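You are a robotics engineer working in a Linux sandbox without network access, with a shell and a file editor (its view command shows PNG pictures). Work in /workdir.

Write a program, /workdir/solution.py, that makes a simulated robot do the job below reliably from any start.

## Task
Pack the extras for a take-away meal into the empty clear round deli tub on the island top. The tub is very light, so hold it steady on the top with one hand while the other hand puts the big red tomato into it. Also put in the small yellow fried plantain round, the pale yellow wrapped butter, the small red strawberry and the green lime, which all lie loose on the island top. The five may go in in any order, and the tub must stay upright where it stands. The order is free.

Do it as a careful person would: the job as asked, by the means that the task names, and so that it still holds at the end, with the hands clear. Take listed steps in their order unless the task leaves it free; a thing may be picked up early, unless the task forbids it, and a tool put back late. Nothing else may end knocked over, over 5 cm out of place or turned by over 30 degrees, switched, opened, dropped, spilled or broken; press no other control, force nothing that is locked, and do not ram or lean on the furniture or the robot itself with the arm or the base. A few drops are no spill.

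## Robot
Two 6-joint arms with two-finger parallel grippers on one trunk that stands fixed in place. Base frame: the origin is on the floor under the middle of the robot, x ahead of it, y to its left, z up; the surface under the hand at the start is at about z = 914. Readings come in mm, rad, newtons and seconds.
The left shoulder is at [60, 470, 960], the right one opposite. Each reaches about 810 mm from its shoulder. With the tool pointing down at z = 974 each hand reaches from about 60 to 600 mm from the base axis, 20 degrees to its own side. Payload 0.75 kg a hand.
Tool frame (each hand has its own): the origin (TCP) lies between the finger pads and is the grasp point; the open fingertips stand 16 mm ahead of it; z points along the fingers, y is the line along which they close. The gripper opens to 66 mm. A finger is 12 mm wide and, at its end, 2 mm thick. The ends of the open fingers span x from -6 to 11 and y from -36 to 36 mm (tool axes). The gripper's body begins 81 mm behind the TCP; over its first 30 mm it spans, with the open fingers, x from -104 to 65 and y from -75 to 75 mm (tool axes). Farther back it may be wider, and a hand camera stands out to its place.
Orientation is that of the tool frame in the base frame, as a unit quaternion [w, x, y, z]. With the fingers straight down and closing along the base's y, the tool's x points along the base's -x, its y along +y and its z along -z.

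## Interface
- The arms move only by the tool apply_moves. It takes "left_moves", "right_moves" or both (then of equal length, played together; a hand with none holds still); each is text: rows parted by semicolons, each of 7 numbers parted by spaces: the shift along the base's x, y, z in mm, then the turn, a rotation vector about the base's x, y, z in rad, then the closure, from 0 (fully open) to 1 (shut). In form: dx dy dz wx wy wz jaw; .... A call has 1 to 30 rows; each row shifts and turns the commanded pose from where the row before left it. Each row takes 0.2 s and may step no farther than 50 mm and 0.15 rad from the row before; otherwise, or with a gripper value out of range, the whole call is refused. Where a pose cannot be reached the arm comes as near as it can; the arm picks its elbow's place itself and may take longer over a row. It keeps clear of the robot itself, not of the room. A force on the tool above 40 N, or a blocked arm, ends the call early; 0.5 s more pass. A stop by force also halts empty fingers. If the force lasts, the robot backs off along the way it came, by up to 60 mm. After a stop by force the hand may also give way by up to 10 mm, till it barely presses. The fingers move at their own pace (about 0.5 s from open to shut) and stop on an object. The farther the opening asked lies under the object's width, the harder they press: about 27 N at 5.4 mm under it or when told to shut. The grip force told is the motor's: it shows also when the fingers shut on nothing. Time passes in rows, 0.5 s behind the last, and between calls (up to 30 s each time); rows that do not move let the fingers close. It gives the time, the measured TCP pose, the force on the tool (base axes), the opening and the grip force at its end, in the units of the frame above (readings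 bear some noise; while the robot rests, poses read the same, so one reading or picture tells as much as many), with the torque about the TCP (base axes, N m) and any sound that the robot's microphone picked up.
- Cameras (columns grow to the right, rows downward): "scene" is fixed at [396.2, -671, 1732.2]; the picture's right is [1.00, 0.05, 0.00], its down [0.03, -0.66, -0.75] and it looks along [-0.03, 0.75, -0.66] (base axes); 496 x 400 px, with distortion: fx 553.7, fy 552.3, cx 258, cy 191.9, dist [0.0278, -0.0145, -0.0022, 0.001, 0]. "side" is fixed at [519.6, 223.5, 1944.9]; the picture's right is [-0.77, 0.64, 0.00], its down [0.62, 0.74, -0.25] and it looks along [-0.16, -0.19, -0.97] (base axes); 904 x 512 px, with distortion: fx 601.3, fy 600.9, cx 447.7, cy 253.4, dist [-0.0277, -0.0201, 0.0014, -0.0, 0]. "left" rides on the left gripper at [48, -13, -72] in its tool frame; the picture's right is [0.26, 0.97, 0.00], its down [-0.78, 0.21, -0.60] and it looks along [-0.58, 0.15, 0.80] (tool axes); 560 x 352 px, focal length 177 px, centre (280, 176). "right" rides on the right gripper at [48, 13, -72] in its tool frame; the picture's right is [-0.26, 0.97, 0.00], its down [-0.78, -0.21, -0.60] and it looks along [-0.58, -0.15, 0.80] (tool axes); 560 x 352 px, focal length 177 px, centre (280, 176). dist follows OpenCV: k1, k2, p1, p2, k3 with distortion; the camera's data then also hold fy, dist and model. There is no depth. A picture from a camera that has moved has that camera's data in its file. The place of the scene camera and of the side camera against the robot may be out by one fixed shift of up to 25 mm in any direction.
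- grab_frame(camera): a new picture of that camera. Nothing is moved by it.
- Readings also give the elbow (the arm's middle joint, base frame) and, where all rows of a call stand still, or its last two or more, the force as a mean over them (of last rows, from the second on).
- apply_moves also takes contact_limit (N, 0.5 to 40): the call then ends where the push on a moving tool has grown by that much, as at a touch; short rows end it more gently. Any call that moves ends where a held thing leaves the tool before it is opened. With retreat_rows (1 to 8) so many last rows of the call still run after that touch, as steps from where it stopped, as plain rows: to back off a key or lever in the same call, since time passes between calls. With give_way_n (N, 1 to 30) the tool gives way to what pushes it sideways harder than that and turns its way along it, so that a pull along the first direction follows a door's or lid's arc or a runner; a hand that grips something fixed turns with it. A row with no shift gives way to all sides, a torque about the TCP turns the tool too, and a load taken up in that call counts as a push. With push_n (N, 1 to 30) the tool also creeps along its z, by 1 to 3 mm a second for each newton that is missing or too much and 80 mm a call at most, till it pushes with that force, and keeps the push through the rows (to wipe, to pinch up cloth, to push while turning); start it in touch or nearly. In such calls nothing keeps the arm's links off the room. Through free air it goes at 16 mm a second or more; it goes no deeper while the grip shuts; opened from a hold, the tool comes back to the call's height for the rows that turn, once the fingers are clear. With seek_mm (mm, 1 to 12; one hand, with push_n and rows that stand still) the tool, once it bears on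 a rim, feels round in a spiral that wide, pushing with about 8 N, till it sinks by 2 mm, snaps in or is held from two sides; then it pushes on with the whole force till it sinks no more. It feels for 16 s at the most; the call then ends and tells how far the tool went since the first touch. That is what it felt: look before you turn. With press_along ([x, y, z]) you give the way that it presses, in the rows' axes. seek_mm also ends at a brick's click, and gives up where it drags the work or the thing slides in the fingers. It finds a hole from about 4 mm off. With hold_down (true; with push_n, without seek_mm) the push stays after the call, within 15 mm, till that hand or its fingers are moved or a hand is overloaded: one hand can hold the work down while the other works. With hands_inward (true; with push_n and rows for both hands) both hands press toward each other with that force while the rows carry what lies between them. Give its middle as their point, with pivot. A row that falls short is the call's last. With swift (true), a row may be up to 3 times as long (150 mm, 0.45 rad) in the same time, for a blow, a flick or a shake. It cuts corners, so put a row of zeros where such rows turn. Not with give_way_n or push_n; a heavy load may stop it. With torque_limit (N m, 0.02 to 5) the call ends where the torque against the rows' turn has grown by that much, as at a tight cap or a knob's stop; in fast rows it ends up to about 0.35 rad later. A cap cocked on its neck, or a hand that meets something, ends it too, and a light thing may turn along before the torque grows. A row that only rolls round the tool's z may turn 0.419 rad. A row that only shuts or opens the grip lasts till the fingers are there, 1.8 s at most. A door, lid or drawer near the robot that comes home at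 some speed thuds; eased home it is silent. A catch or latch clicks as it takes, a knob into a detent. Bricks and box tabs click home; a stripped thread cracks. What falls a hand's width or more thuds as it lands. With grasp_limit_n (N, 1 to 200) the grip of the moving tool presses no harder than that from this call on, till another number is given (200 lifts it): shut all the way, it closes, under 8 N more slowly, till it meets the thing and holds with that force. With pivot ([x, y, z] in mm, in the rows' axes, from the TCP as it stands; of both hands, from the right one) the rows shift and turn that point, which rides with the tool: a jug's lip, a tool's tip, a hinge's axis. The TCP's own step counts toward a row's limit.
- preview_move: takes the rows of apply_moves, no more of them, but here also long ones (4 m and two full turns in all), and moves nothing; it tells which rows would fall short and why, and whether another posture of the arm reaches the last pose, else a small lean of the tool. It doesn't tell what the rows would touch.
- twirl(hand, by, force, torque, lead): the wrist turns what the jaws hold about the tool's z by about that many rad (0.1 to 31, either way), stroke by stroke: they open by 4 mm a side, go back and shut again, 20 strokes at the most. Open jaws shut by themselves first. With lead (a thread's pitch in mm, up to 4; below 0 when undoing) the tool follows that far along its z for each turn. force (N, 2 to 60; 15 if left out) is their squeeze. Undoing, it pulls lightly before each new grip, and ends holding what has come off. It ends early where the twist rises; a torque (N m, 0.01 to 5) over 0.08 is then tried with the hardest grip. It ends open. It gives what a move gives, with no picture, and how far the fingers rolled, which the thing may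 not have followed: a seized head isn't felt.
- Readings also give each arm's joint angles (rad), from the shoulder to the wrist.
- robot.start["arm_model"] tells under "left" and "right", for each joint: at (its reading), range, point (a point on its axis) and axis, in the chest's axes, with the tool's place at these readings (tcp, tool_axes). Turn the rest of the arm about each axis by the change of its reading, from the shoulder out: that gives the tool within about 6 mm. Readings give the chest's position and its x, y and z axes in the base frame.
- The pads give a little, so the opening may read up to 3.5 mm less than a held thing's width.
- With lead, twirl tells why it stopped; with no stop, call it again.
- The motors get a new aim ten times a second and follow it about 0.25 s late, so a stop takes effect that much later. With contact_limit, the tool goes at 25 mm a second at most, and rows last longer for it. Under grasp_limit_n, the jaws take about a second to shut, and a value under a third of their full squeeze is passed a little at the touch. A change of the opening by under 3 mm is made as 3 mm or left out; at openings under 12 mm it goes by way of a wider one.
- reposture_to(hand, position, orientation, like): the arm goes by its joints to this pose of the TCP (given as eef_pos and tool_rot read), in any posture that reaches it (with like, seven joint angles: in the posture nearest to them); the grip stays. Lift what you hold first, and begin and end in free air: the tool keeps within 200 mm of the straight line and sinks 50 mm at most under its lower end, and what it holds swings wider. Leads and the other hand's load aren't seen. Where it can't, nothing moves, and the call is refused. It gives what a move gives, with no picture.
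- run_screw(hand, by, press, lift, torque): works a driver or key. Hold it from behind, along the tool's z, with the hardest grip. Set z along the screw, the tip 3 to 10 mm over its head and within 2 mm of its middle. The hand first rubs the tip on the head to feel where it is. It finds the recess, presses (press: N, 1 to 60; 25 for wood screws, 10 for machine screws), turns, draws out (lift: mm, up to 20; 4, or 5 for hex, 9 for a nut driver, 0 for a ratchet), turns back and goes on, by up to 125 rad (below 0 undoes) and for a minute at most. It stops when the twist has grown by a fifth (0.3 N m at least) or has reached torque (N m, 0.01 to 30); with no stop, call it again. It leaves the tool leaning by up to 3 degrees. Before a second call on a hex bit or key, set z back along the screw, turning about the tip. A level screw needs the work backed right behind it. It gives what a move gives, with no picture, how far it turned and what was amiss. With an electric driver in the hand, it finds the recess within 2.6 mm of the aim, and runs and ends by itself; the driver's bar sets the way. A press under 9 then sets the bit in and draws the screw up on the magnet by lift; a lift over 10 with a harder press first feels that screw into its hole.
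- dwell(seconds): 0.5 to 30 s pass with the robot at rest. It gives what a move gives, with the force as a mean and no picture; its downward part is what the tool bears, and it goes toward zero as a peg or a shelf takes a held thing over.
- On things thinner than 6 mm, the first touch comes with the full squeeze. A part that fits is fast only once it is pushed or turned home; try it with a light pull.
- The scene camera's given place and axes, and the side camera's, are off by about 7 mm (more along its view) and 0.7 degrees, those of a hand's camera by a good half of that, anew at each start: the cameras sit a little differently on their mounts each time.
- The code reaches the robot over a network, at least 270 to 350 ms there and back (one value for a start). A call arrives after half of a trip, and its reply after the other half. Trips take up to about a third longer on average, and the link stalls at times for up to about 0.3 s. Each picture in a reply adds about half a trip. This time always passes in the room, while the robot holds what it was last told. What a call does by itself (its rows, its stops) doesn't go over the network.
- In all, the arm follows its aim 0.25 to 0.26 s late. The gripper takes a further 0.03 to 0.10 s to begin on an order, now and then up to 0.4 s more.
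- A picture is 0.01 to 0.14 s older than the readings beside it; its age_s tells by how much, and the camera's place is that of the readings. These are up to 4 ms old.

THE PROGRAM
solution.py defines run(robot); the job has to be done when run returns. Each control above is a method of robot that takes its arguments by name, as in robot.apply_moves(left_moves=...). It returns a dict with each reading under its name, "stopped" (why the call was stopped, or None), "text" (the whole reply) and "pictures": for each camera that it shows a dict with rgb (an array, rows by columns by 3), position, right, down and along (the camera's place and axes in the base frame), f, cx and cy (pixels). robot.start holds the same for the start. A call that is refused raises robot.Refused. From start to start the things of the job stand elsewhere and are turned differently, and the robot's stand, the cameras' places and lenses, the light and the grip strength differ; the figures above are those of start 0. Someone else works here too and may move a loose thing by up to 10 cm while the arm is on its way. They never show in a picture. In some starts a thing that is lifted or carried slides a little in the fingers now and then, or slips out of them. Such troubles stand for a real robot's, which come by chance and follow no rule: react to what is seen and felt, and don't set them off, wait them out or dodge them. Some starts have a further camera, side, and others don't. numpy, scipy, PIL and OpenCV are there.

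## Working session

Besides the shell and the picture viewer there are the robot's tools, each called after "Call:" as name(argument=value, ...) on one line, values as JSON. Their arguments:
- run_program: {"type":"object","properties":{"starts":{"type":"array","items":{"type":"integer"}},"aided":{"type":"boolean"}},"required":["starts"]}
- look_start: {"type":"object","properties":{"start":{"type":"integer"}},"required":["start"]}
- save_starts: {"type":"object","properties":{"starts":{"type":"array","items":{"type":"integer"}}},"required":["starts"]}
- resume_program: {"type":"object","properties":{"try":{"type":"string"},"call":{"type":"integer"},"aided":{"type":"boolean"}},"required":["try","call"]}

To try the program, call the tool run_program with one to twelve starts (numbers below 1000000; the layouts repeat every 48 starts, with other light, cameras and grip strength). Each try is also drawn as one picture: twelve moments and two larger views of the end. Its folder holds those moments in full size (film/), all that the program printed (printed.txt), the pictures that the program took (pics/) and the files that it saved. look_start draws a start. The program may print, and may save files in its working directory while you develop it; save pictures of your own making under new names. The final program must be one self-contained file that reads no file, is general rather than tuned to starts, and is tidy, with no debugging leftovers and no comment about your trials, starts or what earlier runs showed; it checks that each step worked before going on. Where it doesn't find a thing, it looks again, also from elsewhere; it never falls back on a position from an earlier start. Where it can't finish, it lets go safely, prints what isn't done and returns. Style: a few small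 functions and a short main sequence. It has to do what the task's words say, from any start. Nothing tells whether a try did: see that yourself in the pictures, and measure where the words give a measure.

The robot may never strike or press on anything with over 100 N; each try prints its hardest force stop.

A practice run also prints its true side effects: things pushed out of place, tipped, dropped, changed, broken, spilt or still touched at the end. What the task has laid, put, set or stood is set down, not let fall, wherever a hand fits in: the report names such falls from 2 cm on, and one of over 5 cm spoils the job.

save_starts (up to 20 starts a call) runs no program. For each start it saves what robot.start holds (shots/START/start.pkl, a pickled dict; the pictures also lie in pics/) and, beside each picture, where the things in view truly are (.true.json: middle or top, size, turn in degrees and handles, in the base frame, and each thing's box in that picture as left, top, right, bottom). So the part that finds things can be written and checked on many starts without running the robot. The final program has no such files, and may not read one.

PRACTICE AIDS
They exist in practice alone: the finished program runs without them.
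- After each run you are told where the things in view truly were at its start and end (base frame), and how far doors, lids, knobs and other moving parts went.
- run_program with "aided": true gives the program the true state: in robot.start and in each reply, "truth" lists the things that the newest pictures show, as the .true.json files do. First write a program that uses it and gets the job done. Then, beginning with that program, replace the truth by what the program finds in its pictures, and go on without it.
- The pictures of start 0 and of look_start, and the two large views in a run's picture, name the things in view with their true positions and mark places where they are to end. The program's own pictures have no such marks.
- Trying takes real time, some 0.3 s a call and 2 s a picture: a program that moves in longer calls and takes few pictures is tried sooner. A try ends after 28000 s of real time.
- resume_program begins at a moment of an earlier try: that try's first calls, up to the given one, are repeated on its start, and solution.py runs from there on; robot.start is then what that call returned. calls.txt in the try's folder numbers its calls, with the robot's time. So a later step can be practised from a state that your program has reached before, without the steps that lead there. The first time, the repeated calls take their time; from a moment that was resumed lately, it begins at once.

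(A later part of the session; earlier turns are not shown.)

Call:
run_program(starts=[92,93,94,95,96,98,104,111,99,100,113,116], aided=false)

```text
start 92: the program ran to its end; ended at 348 s after 203 calls; force stops 0; side effects: none; picture: runs/023_start92/film.png
truly, at the start (base frame, mm): empty deli tub middle [487.0, 109.0, 953.0], turned 178.0 degrees; tomato middle [355.0, 314.0, 938.0], turned 109.0 degrees; fried plantain round middle [330.0, 86.0, 928.0], turned -39.0 degrees; wrapped butter middle [428.0, -54.0, 945.0], turned -142.0 degrees; hulled strawberry middle [544.0, -252.0, 927.0], turned 111.0 degrees; lime middle [489.0, -306.0, 933.0], turned -113.0 degrees
truly, at the end (base frame, mm): empty deli tub middle [492.0, 97.0, 953.0], turned 179.0 degrees; tomato middle [481.0, 107.0, 942.0], turned 165.0 degrees; fried plantain round middle [484.0, 125.0, 978.0], turned -116.0 degrees; wrapped butter middle [509.0, 79.0, 1000.0], turned 89.0 degrees; hulled strawberry middle [518.0, 89.0, 931.0], turned 166.0 degrees; lime middle [468.0, 78.0, 974.0], turned -72.0 degrees; lid middle [598.0, -525.0, 1032.0], turned 180.0 degrees; yogurt tub middle [598.0, -525.0, 974.0], turned 180.0 degrees; lid middle [683.0, -443.0, 1113.0], turned -170.0 degrees; oil bottle middle [683.0, -443.0, 1016.0], turned -170.0 degrees; empty blue sachet middle [510.0, -715.0, 925.0], turned -150.0 degrees; vacuum flask lid middle [683.0, -608.0, 1071.0], turned 155.0 degrees
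truly, parts that move: lunch box drawer slides from 0 (shut) to 298 (open) mm: 0 at the start, 0 to 0 on the way, 0 at the end; kitchen scale tare button slides from 0 (shut) to 2 (open) mm: -0 at the start, -0 to -0 on the way, -0 at the end; probe thermometer on button slides from 0 (shut) to 3 (open) mm: -0 at the start, -0 to -0 on the way, -0 at the end; cutlery top drawer slides from 0 (shut) to 298 (open) mm: 0 at the start, 0 to 0 on the way, 0 at the end

start 93: the program ran to its end; ended at 347 s after 207 calls; force stops 0; side effects: none; picture: runs/023_start93/film.png
truly, at the start (base frame, mm): empty deli tub middle [509.0, 108.0, 953.0], turned 140.0 degrees; tomato middle [360.0, 247.0, 938.0], turned 178.0 degrees; fried plantain round middle [408.0, -33.0, 928.0], turned -170.0 degrees; wrapped butter middle [491.0, -23.0, 945.0], turned 169.0 degrees; hulled strawberry middle [427.0, -111.0, 927.0], turned -66.0 degrees; lime middle [362.0, -308.0, 933.0], turned 53.0 degrees; lid middle [598.0, -525.0, 1032.0], turned 180.0 degrees; yogurt tub middle [598.0, -525.0, 974.0], turned 180.0 degrees; lid middle [683.0, -443.0, 1113.0], turned -170.0 degrees; oil bottle middle [683.0, -443.0, 1016.0], turned -170.0 degrees; vacuum flask lid middle [684.0, -608.0, 1071.0], turned 155.0 degrees; vacuum flask middle [685.0, -605.0, 989.0], turned 155.0 degrees; folded salmon slice middle [517.0, -821.0, 981.0], turned 85.0 degrees
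truly, at the end (base frame, mm): empty deli tub middle [518.0, 102.0, 953.0], turned 142.0 degrees; tomato middle [520.0, 116.0, 942.0], turned -99.0 degrees; fried plantain round middle [494.0, 119.0, 984.0], turned -40.0 degrees; wrapped butter middle [510.0, 77.0, 989.0], turned 176.0 degrees; hulled strawberry middle [532.0, 81.0, 931.0], turned -48.0 degrees; lime middle [539.0, 123.0, 988.0], turned 103.0 degrees; lid middle [598.0, -525.0, 1032.0], turned 180.0 degrees; yogurt tub middle [598.0, -525.0, 974.0], turned 180.0 degrees; lid middle [683.0, -443.0, 1113.0], turned -170.0 degrees; kitchen scale tare button middle [644.0, 405.0, 933.0], slid to -0.0 (shut 0.0, open 2.0); oil bottle middle [683.0, -443.0, 1016.0], turned -170.0 degrees; empty blue sachet middle [510.0, -715.0, 925.0], turned -150.0 degrees; vacuum flask lid middle [684.0, -608.0, 1071.0], turned 155.0 degrees
truly, parts that move: lunch box drawer slides from 0 (shut) to 298 (open) mm: 0 at the start, 0 to 0 on the way, 0 at the end; kitchen scale tare button slides from 0 (shut) to 2 (open) mm: -0 at the start, -0 to -0 on the way, -0 at the end; linen top drawer slides from 0 (shut) to 298 (open) mm: -0 at the start, -0 to -0 on the way, -0 at the end; kitchen timer start button slides from 0 (shut) to 3 (open) mm: -0 at the start, -0 to -0 on the way, -0 at the end; probe thermometer on button slides from 0 (shut) to 3 (open) mm: -0 at the start, -0 to -0 on the way, -0 at the end

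start 94: the program ran to its end; ended at 369 s after 205 calls; force stops 0; side effects: none; picture: runs/023_start94/film.png
truly, at the start (base frame, mm): empty deli tub middle [484.0, 74.0, 953.0], turned 81.0 degrees; tomato middle [272.0, 240.0, 938.0], turned 92.0 degrees; fried plantain round middle [328.0, 39.0, 928.0], turned 108.0 degrees; wrapped butter middle [288.0, -80.0, 945.0], turned -150.0 degrees; hulled strawberry middle [536.0, -174.0, 927.0], turned -107.0 degrees; lime middle [304.0, -233.0, 933.0], turned -122.0 degrees; kitchen scale tare button middle [594.0, 355.0, 933.0], slid to -0.0 (shut 0.0, open 2.0); kitchen timer dial middle [580.0, 718.0, 954.0], turned to 0.0 degrees (shut 0.0, open 270.0); lunch box drawer middle [423.0, -65.0, 768.0], slid to 0.0 (shut 0.0, open 298.0)
truly, at the end (base frame, mm): empty deli tub middle [489.0, 75.0, 953.0], turned 86.0 degrees; tomato middle [479.0, 83.0, 942.0], turned -175.0 degrees; fried plantain round middle [470.0, 99.0, 987.0], turned 167.0 degrees; wrapped butter middle [484.0, 50.0, 988.0], turned -13.0 degrees; hulled strawberry middle [517.0, 72.0, 931.0], turned -90.0 degrees; lime middle [512.0, 92.0, 984.0], turned 3.0 degrees; lid middle [548.0, -575.0, 1032.0], turned 180.0 degrees; yogurt tub middle [548.0, -575.0, 974.0], turned 180.0 degrees; lid middle [633.0, -493.0, 1113.0], turned -170.0 degrees; kitchen scale tare button middle [594.0, 355.0, 933.0], slid to -0.0 (shut 0.0, open 2.0); oil bottle middle [633.0, -493.0, 1016.0], turned -170.0 degrees; vacuum flask lid middle [633.0, -658.0, 1071.0], turned 155.0 degrees; empty blue sachet middle [460.0, -765.0, 925.0], turned -150.0 degrees; kitchen scale middle [680.0, 410.0, 923.0], turned -90.0 degrees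; vacuum flask middle [635.0, -655.0, 989.0], turned 155.0 degrees
truly, parts that move: kitchen scale tare button slides from 0 (shut) to 2 (open) mm: -0 at the start, -0 to -0 on the way, -0 at the end; kitchen timer dial turns from 0 (shut) to 270 (open) degrees: 0 at the start, 0 to 0 on the way, 0 at the end; lunch box drawer slides from 0 (shut) to 298 (open) mm: 0 at the start, 0 to 0 on the way, 0 at the end; probe thermometer on button slides from 0 (shut) to 3 (open) mm: -0 at the start, -0 to -0 on the way, -0 at the end; linen top drawer slides from 0 (shut) to 298 (open) mm: -0 at the start, -0 to -0 on the way, -0 at the end; kitchen timer start button slides from 0 (shut) to 3 (open) mm: -0 at the start, -0 to -0 on the way, -0 at the end

start 95: the program ran to its end; ended at 487 s after 285 calls; force stops 0; side effects: none; picture: runs/023_start95/film.png
truly, at the start (base frame, mm): empty deli tub middle [462.0, 39.0, 953.0], turned 79.0 degrees; tomato middle [404.0, 199.0, 938.0], turned -87.0 degrees; fried plantain round middle [278.0, 30.0, 928.0], turned 28.0 degrees; wrapped butter middle [426.0, -125.0, 945.0], turned 74.0 degrees; hulled strawberry middle [496.0, -87.0, 927.0], turned -168.0 degrees; lime middle [442.0, -291.0, 933.0], turned -127.0 degrees; lunch box drawer middle [423.0, 35.0, 768.0], slid to 0.0 (shut 0.0, open 298.0)
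truly, at the end (base frame, mm): empty deli tub middle [449.0, 24.0, 953.0], turned 81.0 degrees; tomato middle [445.0, 37.0, 942.0], turned 24.0 degrees; fried plantain round middle [453.0, 55.0, 995.0], turned -172.0 degrees; wrapped butter middle [443.0, 13.0, 985.0], turned 151.0 degrees; hulled strawberry middle [457.0, -1.0, 931.0], turned -67.0 degrees; lime middle [487.0, 20.0, 1006.0], turned -99.0 degrees; lid middle [548.0, -475.0, 1032.0], turned 180.0 degrees; yogurt tub middle [548.0, -475.0, 974.0], turned 180.0 degrees; lid middle [633.0, -393.0, 1113.0], turned -170.0 degrees; empty blue sachet middle [460.0, -665.0, 925.0], turned -150.0 degrees; kitchen scale tare button middle [594.0, 455.0, 933.0], slid to -0.0 (shut 0.0, open 2.0); oil bottle middle [633.0, -393.0, 1016.0], turned -170.0 degrees; vacuum flask lid middle [634.0, -558.0, 1071.0], turned 155.0 degrees; vacuum flask middle [635.0, -555.0, 989.0], turned 155.0 degrees; cutlery top drawer middle [422.0, -545.0, 751.0], slid to 0.0 (shut 0.0, open 298.0); folded salmon slice middle [467.0, -771.0, 981.0], turned 85.0 degrees
truly, parts that move: lunch box drawer slides from 0 (shut) to 298 (open) mm: 0 at the start, 0 to 0 on the way, 0 at the end; kitchen scale tare button slides from 0 (shut) to 2 (open) mm: -0 at the start, -0 to -0 on the way, -0 at the end; probe thermometer on button slides from 0 (shut) to 3 (open) mm: -0 at the start, -0 to -0 on the way, -0 at the end; cutlery top drawer slides from 0 (shut) to 298 (open) mm: 0 at the start, 0 to 0 on the way, 0 at the end
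Setback: the butter slipped from the fingers
Setback: the tub is not where it was

start 96: the program ran to its end; ended at 354 s after 205 calls; force stops 0; side effects: none; picture: runs/023_start96/film.png
truly, at the start (base frame, mm): empty deli tub middle [529.0, 170.0, 953.0], turned 136.0 degrees; tomato middle [384.0, 342.0, 938.0], turned 67.0 degrees; fried plantain round middle [392.0, 190.0, 928.0], turned -23.0 degrees; wrapped butter middle [456.0, 34.0, 945.0], turned 88.0 degrees; hulled strawberry middle [407.0, -147.0, 927.0], turned -29.0 degrees; lime middle [509.0, -140.0, 933.0], turned -121.0 degrees; lid middle [598.0, -475.0, 1032.0], turned 180.0 degrees; yogurt tub middle [598.0, -475.0, 974.0], turned 180.0 degrees; empty blue sachet middle [510.0, -665.0, 925.0], turned -150.0 degrees; lid middle [683.0, -393.0, 1113.0], turned -170.0 degrees; vacuum flask lid middle [684.0, -558.0, 1071.0], turned 155.0 degrees; folded salmon slice middle [461.0, -798.0, 979.0], turned 163.0 degrees; folded salmon slice middle [517.0, -771.0, 981.0], turned 85.0 degrees; oil bottle middle [683.0, -393.0, 1016.0], turned -170.0 degrees; folded salmon slice middle [472.0, -802.0, 956.0], turned 127.0 degrees; vacuum flask middle [685.0, -555.0, 989.0], turned 155.0 degrees
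truly, at the end (base frame, mm): empty deli tub middle [535.0, 172.0, 953.0], turned 137.0 degrees; tomato middle [542.0, 184.0, 942.0], turned 155.0 degrees; fried plantain round middle [532.0, 202.0, 989.0], turned 62.0 degrees; wrapped butter middle [513.0, 162.0, 985.0], turned 133.0 degrees; hulled strawberry middle [531.0, 145.0, 933.0], turned 110.0 degrees; lime middle [562.0, 172.0, 985.0], turned -88.0 degrees; lid middle [598.0, -475.0, 1032.0], turned 180.0 degrees; yogurt tub middle [598.0, -475.0, 974.0], turned 180.0 degrees; empty blue sachet middle [510.0, -665.0, 925.0], turned -150.0 degrees; lid middle [683.0, -393.0, 1113.0], turned -170.0 degrees; kitchen scale tare button middle [644.0, 455.0, 933.0], slid to -0.0 (shut 0.0, open 2.0); oil bottle middle [683.0, -393.0, 1016.0], turned -170.0 degrees; vacuum flask lid middle [684.0, -558.0, 1071.0], turned 155.0 degrees; cutlery top drawer middle [472.0, -545.0, 751.0], slid to 0.0 (shut 0.0, open 298.0); folded salmon slice middle [461.0, -798.0, 979.0], turned 163.0 degrees; vacuum flask middle [685.0, -555.0, 989.0], turned 155.0 degrees
truly, parts that move: lunch box drawer slides from 0 (shut) to 298 (open) mm: 0 at the start, 0 to 0 on the way, 0 at the end; kitchen scale tare button slides from 0 (shut) to 2 (open) mm: -0 at the start, -0 to -0 on the way, -0 at the end; cutlery top drawer slides from 0 (shut) to 298 (open) mm: 0 at the start, 0 to 0 on the way, 0 at the end; linen top drawer slides from 0 (shut) to 298 (open) mm: -0 at the start, -0 to -0 on the way, -0 at the end; kitchen timer start button slides from 0 (shut) to 3 (open) mm: -0 at the start, -0 to -0 on the way, -0 at the end; probe thermometer on button slides from 0 (shut) to 3 (open) mm: -0 at the start, -0 to -0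 on the way, -0 at the end

start 98: the program ran to its end; ended at 342 s after 204 calls; force stops 0; side effects: none; picture: runs/023_start98/film.png
truly, at the start (base frame, mm): empty deli tub middle [444.0, 72.0, 953.0], turned 38.0 degrees; tomato middle [374.0, 337.0, 938.0], turned -173.0 degrees; fried plantain round middle [292.0, 125.0, 928.0], turned 158.0 degrees; wrapped butter middle [343.0, -70.0, 945.0], turned -46.0 degrees; hulled strawberry middle [544.0, -149.0, 927.0], turned 125.0 degrees; lime middle [465.0, -211.0, 933.0], turned 51.0 degrees; lid middle [548.0, -425.0, 1032.0], turned 180.0 degrees; yogurt tub middle [548.0, -425.0, 974.0], turned 180.0 degrees; empty blue sachet middle [460.0, -615.0, 925.0], turned -150.0 degrees; vacuum flask lid middle [634.0, -508.0, 1071.0], turned 155.0 degrees; folded salmon slice middle [411.0, -748.0, 979.0], turned 163.0 degrees; lid middle [633.0, -343.0, 1113.0], turned -170.0 degrees; folded salmon slice middle [422.0, -752.0, 956.0], turned 127.0 degrees; folded salmon slice middle [391.0, -791.0, 981.0], turned 164.0 degrees; vacuum flask middle [635.0, -505.0, 989.0], turned 155.0 degrees; oil bottle middle [633.0, -343.0, 1016.0], turned -170.0 degrees
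truly, at the end (base frame, mm): empty deli tub middle [444.0, 66.0, 953.0], turned 38.0 degrees; tomato middle [436.0, 77.0, 942.0], turned -74.0 degrees; fried plantain round middle [424.0, 89.0, 986.0], turned 113.0 degrees; wrapped butter middle [444.0, 40.0, 993.0], turned -8.0 degrees; hulled strawberry middle [469.0, 54.0, 931.0], turned 121.0 degrees; lime middle [463.0, 87.0, 975.0], turned -83.0 degrees; lid middle [548.0, -425.0, 1032.0], turned 180.0 degrees; yogurt tub middle [548.0, -425.0, 974.0], turned 180.0 degrees; empty blue sachet middle [460.0, -615.0, 925.0], turned -150.0 degrees; lid middle [633.0, -343.0, 1113.0], turned -170.0 degrees; vacuum flask lid middle [634.0, -508.0, 1071.0], turned 155.0 degrees; kitchen scale tare button middle [594.0, 505.0, 933.0], slid to -0.0 (shut 0.0, open 2.0); oil bottle middle [633.0, -343.0, 1016.0], turned -170.0 degrees; folded salmon slice middle [467.0, -721.0, 981.0], turned 85.0 degrees; folded salmon slice middle [411.0, -748.0, 979.0], turned 163.0 degrees; vacuum flask middle [635.0, -505.0, 989.0], turned 155.0 degrees
truly, parts that move: lunch box drawer slides from 0 (shut) to 298 (open) mm: 0 at the start, 0 to 0 on the way, 0 at the end; kitchen scale tare button slides from 0 (shut) to 2 (open) mm: -0 at the start, -0 to -0 on the way, -0 at the end; probe thermometer on button slides from 0 (shut) to 3 (open) mm: -0 at the start, -0 to -0 on the way, -0 at the end; cutlery top drawer slides from 0 (shut) to 298 (open) mm: 0 at the start, 0 to 0 on the way, 0 at the end

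start 104: the program ran to its end; ended at 390 s after 208 calls; force stops 0; side effects: none; picture: runs/023_start104/film.png
truly, at the start (base frame, mm): empty deli tub middle [518.0, 38.0, 953.0], turned 122.0 degrees; tomato middle [425.0, 186.0, 938.0], turned 141.0 degrees; fried plantain round middle [399.0, -55.0, 928.0], turned -70.0 degrees; wrapped butter middle [474.0, -172.0, 945.0], turned 54.0 degrees; hulled strawberry middle [640.0, -236.0, 927.0], turned -99.0 degrees; lime middle [392.0, -313.0, 933.0], turned -39.0 degrees; kitchen timer dial middle [630.0, 668.0, 954.0], turned to 0.0 degrees (shut 0.0, open 270.0); lunch box drawer middle [473.0, -115.0, 768.0], slid to 0.0 (shut 0.0, open 298.0)
truly, at the end (base frame, mm): empty deli tub middle [518.0, 38.0, 953.0], turned 117.0 degrees; tomato middle [508.0, 49.0, 942.0], turned -139.0 degrees; fried plantain round middle [492.0, 56.0, 998.0], turned 76.0 degrees; wrapped butter middle [515.0, 14.0, 986.0], turned -15.0 degrees; hulled strawberry middle [539.0, 22.0, 931.0], turned -126.0 degrees; lime middle [539.0, 57.0, 983.0], turned -33.0 degrees; lid middle [598.0, -625.0, 1032.0], turned 180.0 degrees; yogurt tub middle [598.0, -625.0, 974.0], turned 180.0 degrees; lid middle [683.0, -543.0, 1113.0], turned -170.0 degrees; kitchen scale tare button middle [644.0, 305.0, 933.0], slid to -0.0 (shut 0.0, open 2.0); oil bottle middle [683.0, -543.0, 1016.0], turned -170.0 degrees
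truly, parts that move: kitchen timer dial turns from 0 (shut) to 270 (open) degrees: 0 at the start, 0 to 0 on the way, 0 at the end; lunch box drawer slides from 0 (shut) to 298 (open) mm: 0 at the start, 0 to 0 on the way, 0 at the end; kitchen scale tare button slides from 0 (shut) to 2 (open) mm: -0 at the start, -0 to -0 on the way, -0 at the end; probe thermometer on button slides from 0 (shut) to 3 (open) mm: -0 at the start, -0 to -0 on the way, -0 at the end

start 111: the program ran to its end; ended at 442 s after 245 calls; force stops 0; side effects: none; picture: runs/023_start111/film.png
truly, at the start (base frame, mm): empty deli tub middle [465.0, 122.0, 953.0], turned -33.0 degrees; tomato middle [316.0, 62.0, 938.0], turned 0.0 degrees; fried plantain round middle [342.0, -20.0, 928.0], turned -102.0 degrees; wrapped butter middle [353.0, -181.0, 945.0], turned -57.0 degrees; hulled strawberry middle [467.0, -252.0, 927.0], turned 166.0 degrees; lime middle [455.0, -181.0, 933.0], turned -174.0 degrees; kitchen scale tare button middle [594.0, 405.0, 933.0], slid to -0.0 (shut 0.0, open 2.0); lid middle [633.0, -443.0, 1113.0], turned -170.0 degrees; kitchen timer start button middle [566.0, 731.0, 948.0], slid to -0.0 (shut 0.0, open 3.0); lid middle [548.0, -525.0, 1032.0], turned 180.0 degrees
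truly, at the end (base frame, mm): empty deli tub middle [476.0, 114.0, 953.0], turned -15.0 degrees; tomato middle [468.0, 127.0, 942.0], turned 77.0 degrees; fried plantain round middle [448.0, 84.0, 1004.0], turned -44.0 degrees; wrapped butter middle [495.0, 107.0, 977.0], turned -29.0 degrees; hulled strawberry middle [501.0, 103.0, 931.0], turned -132.0 degrees; lime middle [445.0, 121.0, 980.0], turned -116.0 degrees; lid middle [548.0, -525.0, 1032.0], turned 180.0 degrees; yogurt tub middle [548.0, -525.0, 974.0], turned 180.0 degrees; lid middle [633.0, -443.0, 1113.0], turned -170.0 degrees; kitchen scale tare button middle [594.0, 405.0, 933.0], slid to -0.0 (shut 0.0, open 2.0); oil bottle middle [633.0, -443.0, 1016.0], turned -170.0 degrees; vacuum flask lid middle [634.0, -608.0, 1071.0], turned 155.0 degrees; empty blue sachet middle [460.0, -715.0, 925.0], turned -150.0 degrees; vacuum flask middle [635.0, -605.0, 989.0], turned 155.0 degrees; kitchen scale middle [680.0, 460.0, 923.0], turned -90.0 degrees; cutlery top drawer middle [422.0, -595.0, 751.0], slid to 0.0 (shut 0.0, open 298.0)
truly, parts that move: kitchen scale tare button slides from 0 (shut) to 2 (open) mm: -0 at the start, -0 to -0 on the way, -0 at the end; kitchen timer start button slides from 0 (shut) to 3 (open) mm: -0 at the start, -0 to -0 on the way, -0 at the end; lunch box drawer slides from 0 (shut) to 298 (open) mm: 0 at the start, 0 to 0 on the way, 0 at the end; linen top drawer slides from 0 (shut) to 298 (open) mm: -0 at the start, -0 to -0 on the way, -0 at the end; cutlery top drawer slides from 0 (shut) to 298 (open) mm: 0 at the start, 0 to 0 on the way, 0 at the end; probe thermometer on button slides from 0 (shut) to 3 (open) mm: -0 at the start, -0 to -0 on the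 way, -0 at the end
Setback: the butter slipped from the fingers

start 99: the program ran to its end; ended at 437 s after 240 calls; force stops 0; side effects: none; picture: runs/023_start99/film.png
truly, at the start (base frame, mm): empty deli tub middle [510.0, 131.0, 953.0], turned -134.0 degrees; tomato middle [342.0, 245.0, 938.0], turned 150.0 degrees; fried plantain round middle [368.0, 31.0, 928.0], turned 30.0 degrees; wrapped butter middle [501.0, -34.0, 945.0], turned -83.0 degrees; hulled strawberry middle [567.0, -121.0, 927.0], turned -97.0 degrees; lime middle [427.0, -341.0, 933.0], turned 134.0 degrees; lid middle [598.0, -525.0, 1032.0], turned 180.0 degrees; yogurt tub middle [598.0, -525.0, 974.0], turned 180.0 degrees; lid middle [683.0, -443.0, 1113.0], turned -170.0 degrees; empty blue sachet middle [510.0, -715.0, 925.0], turned -150.0 degrees; oil bottle middle [683.0, -443.0, 1016.0], turned -170.0 degrees; vacuum flask lid middle [684.0, -608.0, 1071.0], turned 155.0 degrees; vacuum flask middle [685.0, -605.0, 989.0], turned 155.0 degrees; folded salmon slice middle [461.0, -848.0, 979.0], turned 163.0 degrees; folded salmon slice middle [517.0, -821.0, 981.0], turned 85.0 degrees
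truly, at the end (base frame, mm): empty deli tub middle [502.0, 132.0, 953.0], turned -134.0 degrees; tomato middle [501.0, 148.0, 942.0], turned 73.0 degrees; fried plantain round middle [518.0, 156.0, 996.0], turned -107.0 degrees; wrapped butter middle [512.0, 108.0, 988.0], turned -145.0 degrees; hulled strawberry middle [487.0, 107.0, 929.0], turned -87.0 degrees; lime middle [480.0, 147.0, 983.0], turned 148.0 degrees; lid middle [598.0, -525.0, 1032.0], turned 180.0 degrees; yogurt tub middle [598.0, -525.0, 974.0], turned 180.0 degrees; lid middle [683.0, -443.0, 1113.0], turned -170.0 degrees; oil bottle middle [683.0, -443.0, 1016.0], turned -170.0 degrees; empty blue sachet middle [510.0, -715.0, 925.0], turned -150.0 degrees; vacuum flask lid middle [684.0, -608.0, 1071.0], turned 155.0 degrees
truly, parts that move: lunch box drawer slides from 0 (shut) to 298 (open) mm: 0 at the start, 0 to 0 on the way, 0 at the end; kitchen scale tare button slides from 0 (shut) to 2 (open) mm: -0 at the start, -0 to -0 on the way, -0 at the end; probe thermometer on button slides from 0 (shut) to 3 (open) mm: -0 at the start, -0 to -0 on the way, -0 at the end; linen top drawer slides from 0 (shut) to 298 (open) mm: -0 at the start, -0 to -0 on the way, -0 at the end

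start 100: the program ran to its end; ended at 382 s after 215 calls; force stops 0; side effects: none; picture: runs/023_start100/film.png
truly, at the start (base frame, mm): empty deli tub middle [454.0, 56.0, 953.0], turned -161.0 degrees; tomato middle [309.0, 83.0, 938.0], turned 108.0 degrees; fried plantain round middle [339.0, -72.0, 928.0], turned 15.0 degrees; wrapped butter middle [297.0, -230.0, 945.0], turned 57.0 degrees; hulled strawberry middle [474.0, -418.0, 927.0], turned 144.0 degrees; lime middle [418.0, -252.0, 933.0], turned -125.0 degrees; kitchen timer dial middle [580.0, 618.0, 954.0], turned to 0.0 degrees (shut 0.0, open 270.0); kitchen timer middle [590.0, 610.0, 929.0], turned -90.0 degrees; lunch box drawer middle [423.0, -165.0, 768.0], slid to 0.0 (shut 0.0, open 298.0)
truly, at the end (base frame, mm): empty deli tub middle [455.0, 50.0, 953.0], turned -165.0 degrees; tomato middle [448.0, 62.0, 942.0], turned -162.0 degrees; fried plantain round middle [427.0, 66.0, 994.0], turned 29.0 degrees; wrapped butter middle [457.0, 25.0, 984.0], turned 6.0 degrees; hulled strawberry middle [480.0, 35.0, 931.0], turned 119.0 degrees; lime middle [470.0, 75.0, 982.0], turned -54.0 degrees; lid middle [548.0, -675.0, 1032.0], turned 180.0 degrees; lid middle [633.0, -593.0, 1113.0], turned -170.0 degrees; yogurt tub middle [548.0, -675.0, 974.0], turned 180.0 degrees; kitchen scale tare button middle [594.0, 255.0, 933.0], slid to -0.0 (shut 0.0, open 2.0); oil bottle middle [633.0, -593.0, 1016.0], turned -170.0 degrees; kitchen timer middle [590.0, 610.0, 929.0], turned -90.0 degrees; probe thermometer on button middle [682.0, -448.0, 936.0], slid to -0.0 (shut 0.0, open 3.0); linen top drawer middle [413.0, 415.0, 705.0], slid to -0.0 (shut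 0.0, open 298.0)
truly, parts that move: kitchen timer dial turns from 0 (shut) to 270 (open) degrees: 0 at the start, 0 to 0 on the way, 0 at the end; lunch box drawer slides from 0 (shut) to 298 (open) mm: 0 at the start, 0 to 0 on the way, 0 at the end; kitchen scale tare button slides from 0 (shut) to 2 (open) mm: -0 at the start, -0 to -0 on the way, -0 at the end; kitchen timer start button slides from 0 (shut) to 3 (open) mm: -0 at the start, -0 to -0 on the way, -0 at the end; linen top drawer slides from 0 (shut) to 298 (open) mm: -0 at the start, -0 to -0 on the way, -0 at the end; probe thermometer on button slides from 0 (shut) to 3 (open) mm: -0 at the start, -0 to -0 on the way, -0 at the end

start 113: the program ran to its end; ended at 367 s after 208 calls; force stops 0; side effects: none; picture: runs/023_start113/film.png
truly, at the start (base frame, mm): empty deli tub middle [465.0, 191.0, 953.0], turned 124.0 degrees; tomato middle [323.0, 314.0, 938.0], turned 120.0 degrees; fried plantain round middle [295.0, 71.0, 928.0], turned 63.0 degrees; wrapped butter middle [439.0, -51.0, 945.0], turned 164.0 degrees; hulled strawberry middle [583.0, 67.0, 927.0], turned -162.0 degrees; lime middle [444.0, -187.0, 933.0], turned -5.0 degrees; lid middle [548.0, -375.0, 1032.0], turned 180.0 degrees; empty blue sachet middle [460.0, -565.0, 925.0], turned -150.0 degrees; folded salmon slice middle [411.0, -698.0, 979.0], turned 163.0 degrees; folded salmon slice middle [467.0, -671.0, 981.0], turned 85.0 degrees; yogurt tub middle [548.0, -375.0, 974.0], turned 180.0 degrees; folded salmon slice middle [445.0, -709.0, 987.0], turned 108.0 degrees; folded salmon slice middle [422.0, -702.0, 956.0], turned 127.0 degrees; folded salmon slice middle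 [391.0, -741.0, 981.0], turned 164.0 degrees; folded salmon slice middle [473.0, -688.0, 965.0], turned 116.0 degrees; vacuum flask lid middle [634.0, -458.0, 1071.0], turned 155.0 degrees
truly, at the end (base frame, mm): empty deli tub middle [470.0, 193.0, 953.0], turned 121.0 degrees; tomato middle [484.0, 194.0, 942.0], turned 110.0 degrees; fried plantain round middle [491.0, 170.0, 995.0], turned 13.0 degrees; wrapped butter middle [447.0, 194.0, 985.0], turned 102.0 degrees; hulled strawberry middle [444.0, 189.0, 933.0], turned -120.0 degrees; lime middle [493.0, 207.0, 987.0], turned -28.0 degrees; lid middle [548.0, -375.0, 1032.0], turned 180.0 degrees; yogurt tub middle [548.0, -375.0, 974.0], turned 180.0 degrees; empty blue sachet middle [460.0, -565.0, 925.0], turned -150.0 degrees; folded salmon slice middle [411.0, -698.0, 979.0], turned 163.0 degrees; folded salmon slice middle [467.0, -671.0, 981.0], turned 85.0 degrees; vacuum flask lid middle [634.0, -458.0, 1071.0], turned 155.0 degrees; folded salmon slice middle [422.0, -702.0, 956.0], turned 127.0 degrees; folded salmon slice middle [445.0, -709.0, 987.0], turned 108.0 degrees; lid middle [633.0, -293.0, 1113.0], turned -170.0 degrees; folded salmon slice middle [473.0, -688.0, 965.0], turned 116.0 degrees
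truly, parts that move: lunch box drawer slides from 0 (shut) to 298 (open) mm: 0 at the start, 0 to 0 on the way, 0 at the end; kitchen scale tare button slides from 0 (shut) to 2 (open) mm: -0 at the start, -0 to -0 on the way, -0 at the end; probe thermometer on button slides from 0 (shut) to 3 (open) mm: -0 at the start, -0 to -0 on the way, -0 at the end; cutlery top drawer slides from 0 (shut) to 298 (open) mm: 0 at the start, 0 to 0 on the way, 0 at the end

start 116: the program ran to its end; ended at 494 s after 279 calls; force stops 0; side effects: none; picture: runs/023_start116/film.png
truly, at the start (base frame, mm): empty deli tub middle [584.0, 32.0, 953.0], turned -118.0 degrees; tomato middle [387.0, 107.0, 938.0], turned 15.0 degrees; fried plantain round middle [526.0, -81.0, 928.0], turned -164.0 degrees; wrapped butter middle [426.0, -318.0, 945.0], turned 128.0 degrees; hulled strawberry middle [701.0, -197.0, 927.0], turned -132.0 degrees; lime middle [479.0, -208.0, 933.0], turned -21.0 degrees
truly, at the end (base frame, mm): empty deli tub middle [549.0, 136.0, 953.0], turned -117.0 degrees; tomato middle [564.0, 130.0, 942.0], turned -60.0 degrees; fried plantain round middle [549.0, 102.0, 990.0], turned -9.0 degrees; wrapped butter middle [530.0, 149.0, 990.0], turned 62.0 degrees; hulled strawberry middle [538.0, 161.0, 930.0], turned 9.0 degrees; lime middle [575.0, 132.0, 984.0], turned -76.0 degrees; lid middle [648.0, -575.0, 1032.0], turned 180.0 degrees; yogurt tub middle [648.0, -575.0, 974.0], turned 180.0 degrees; lid middle [733.0, -493.0, 1113.0], turned -170.0 degrees
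truly, parts that move: kitchen scale tare button slides from 0 (shut) to 2 (open) mm: -0 at the start, -0 to -0 on the way, -0 at the end; lunch box drawer slides from 0 (shut) to 298 (open) mm: 0 at the start, 0 to 0 on the way, 0 at the end; probe thermometer on button slides from 0 (shut) to 3 (open) mm: -0 at the start, -0 to -0 on the way, -0 at the end; linen top drawer slides from 0 (shut) to 298 (open) mm: -0 at the start, -0 to -0 on the way, -0 at the end; kitchen timer dial turns from 0 (shut) to 270 (open) degrees: 0 at the start, 0 to 0 on the way, 0 at the end
Setback: the strawberry is not seen in the tub
```

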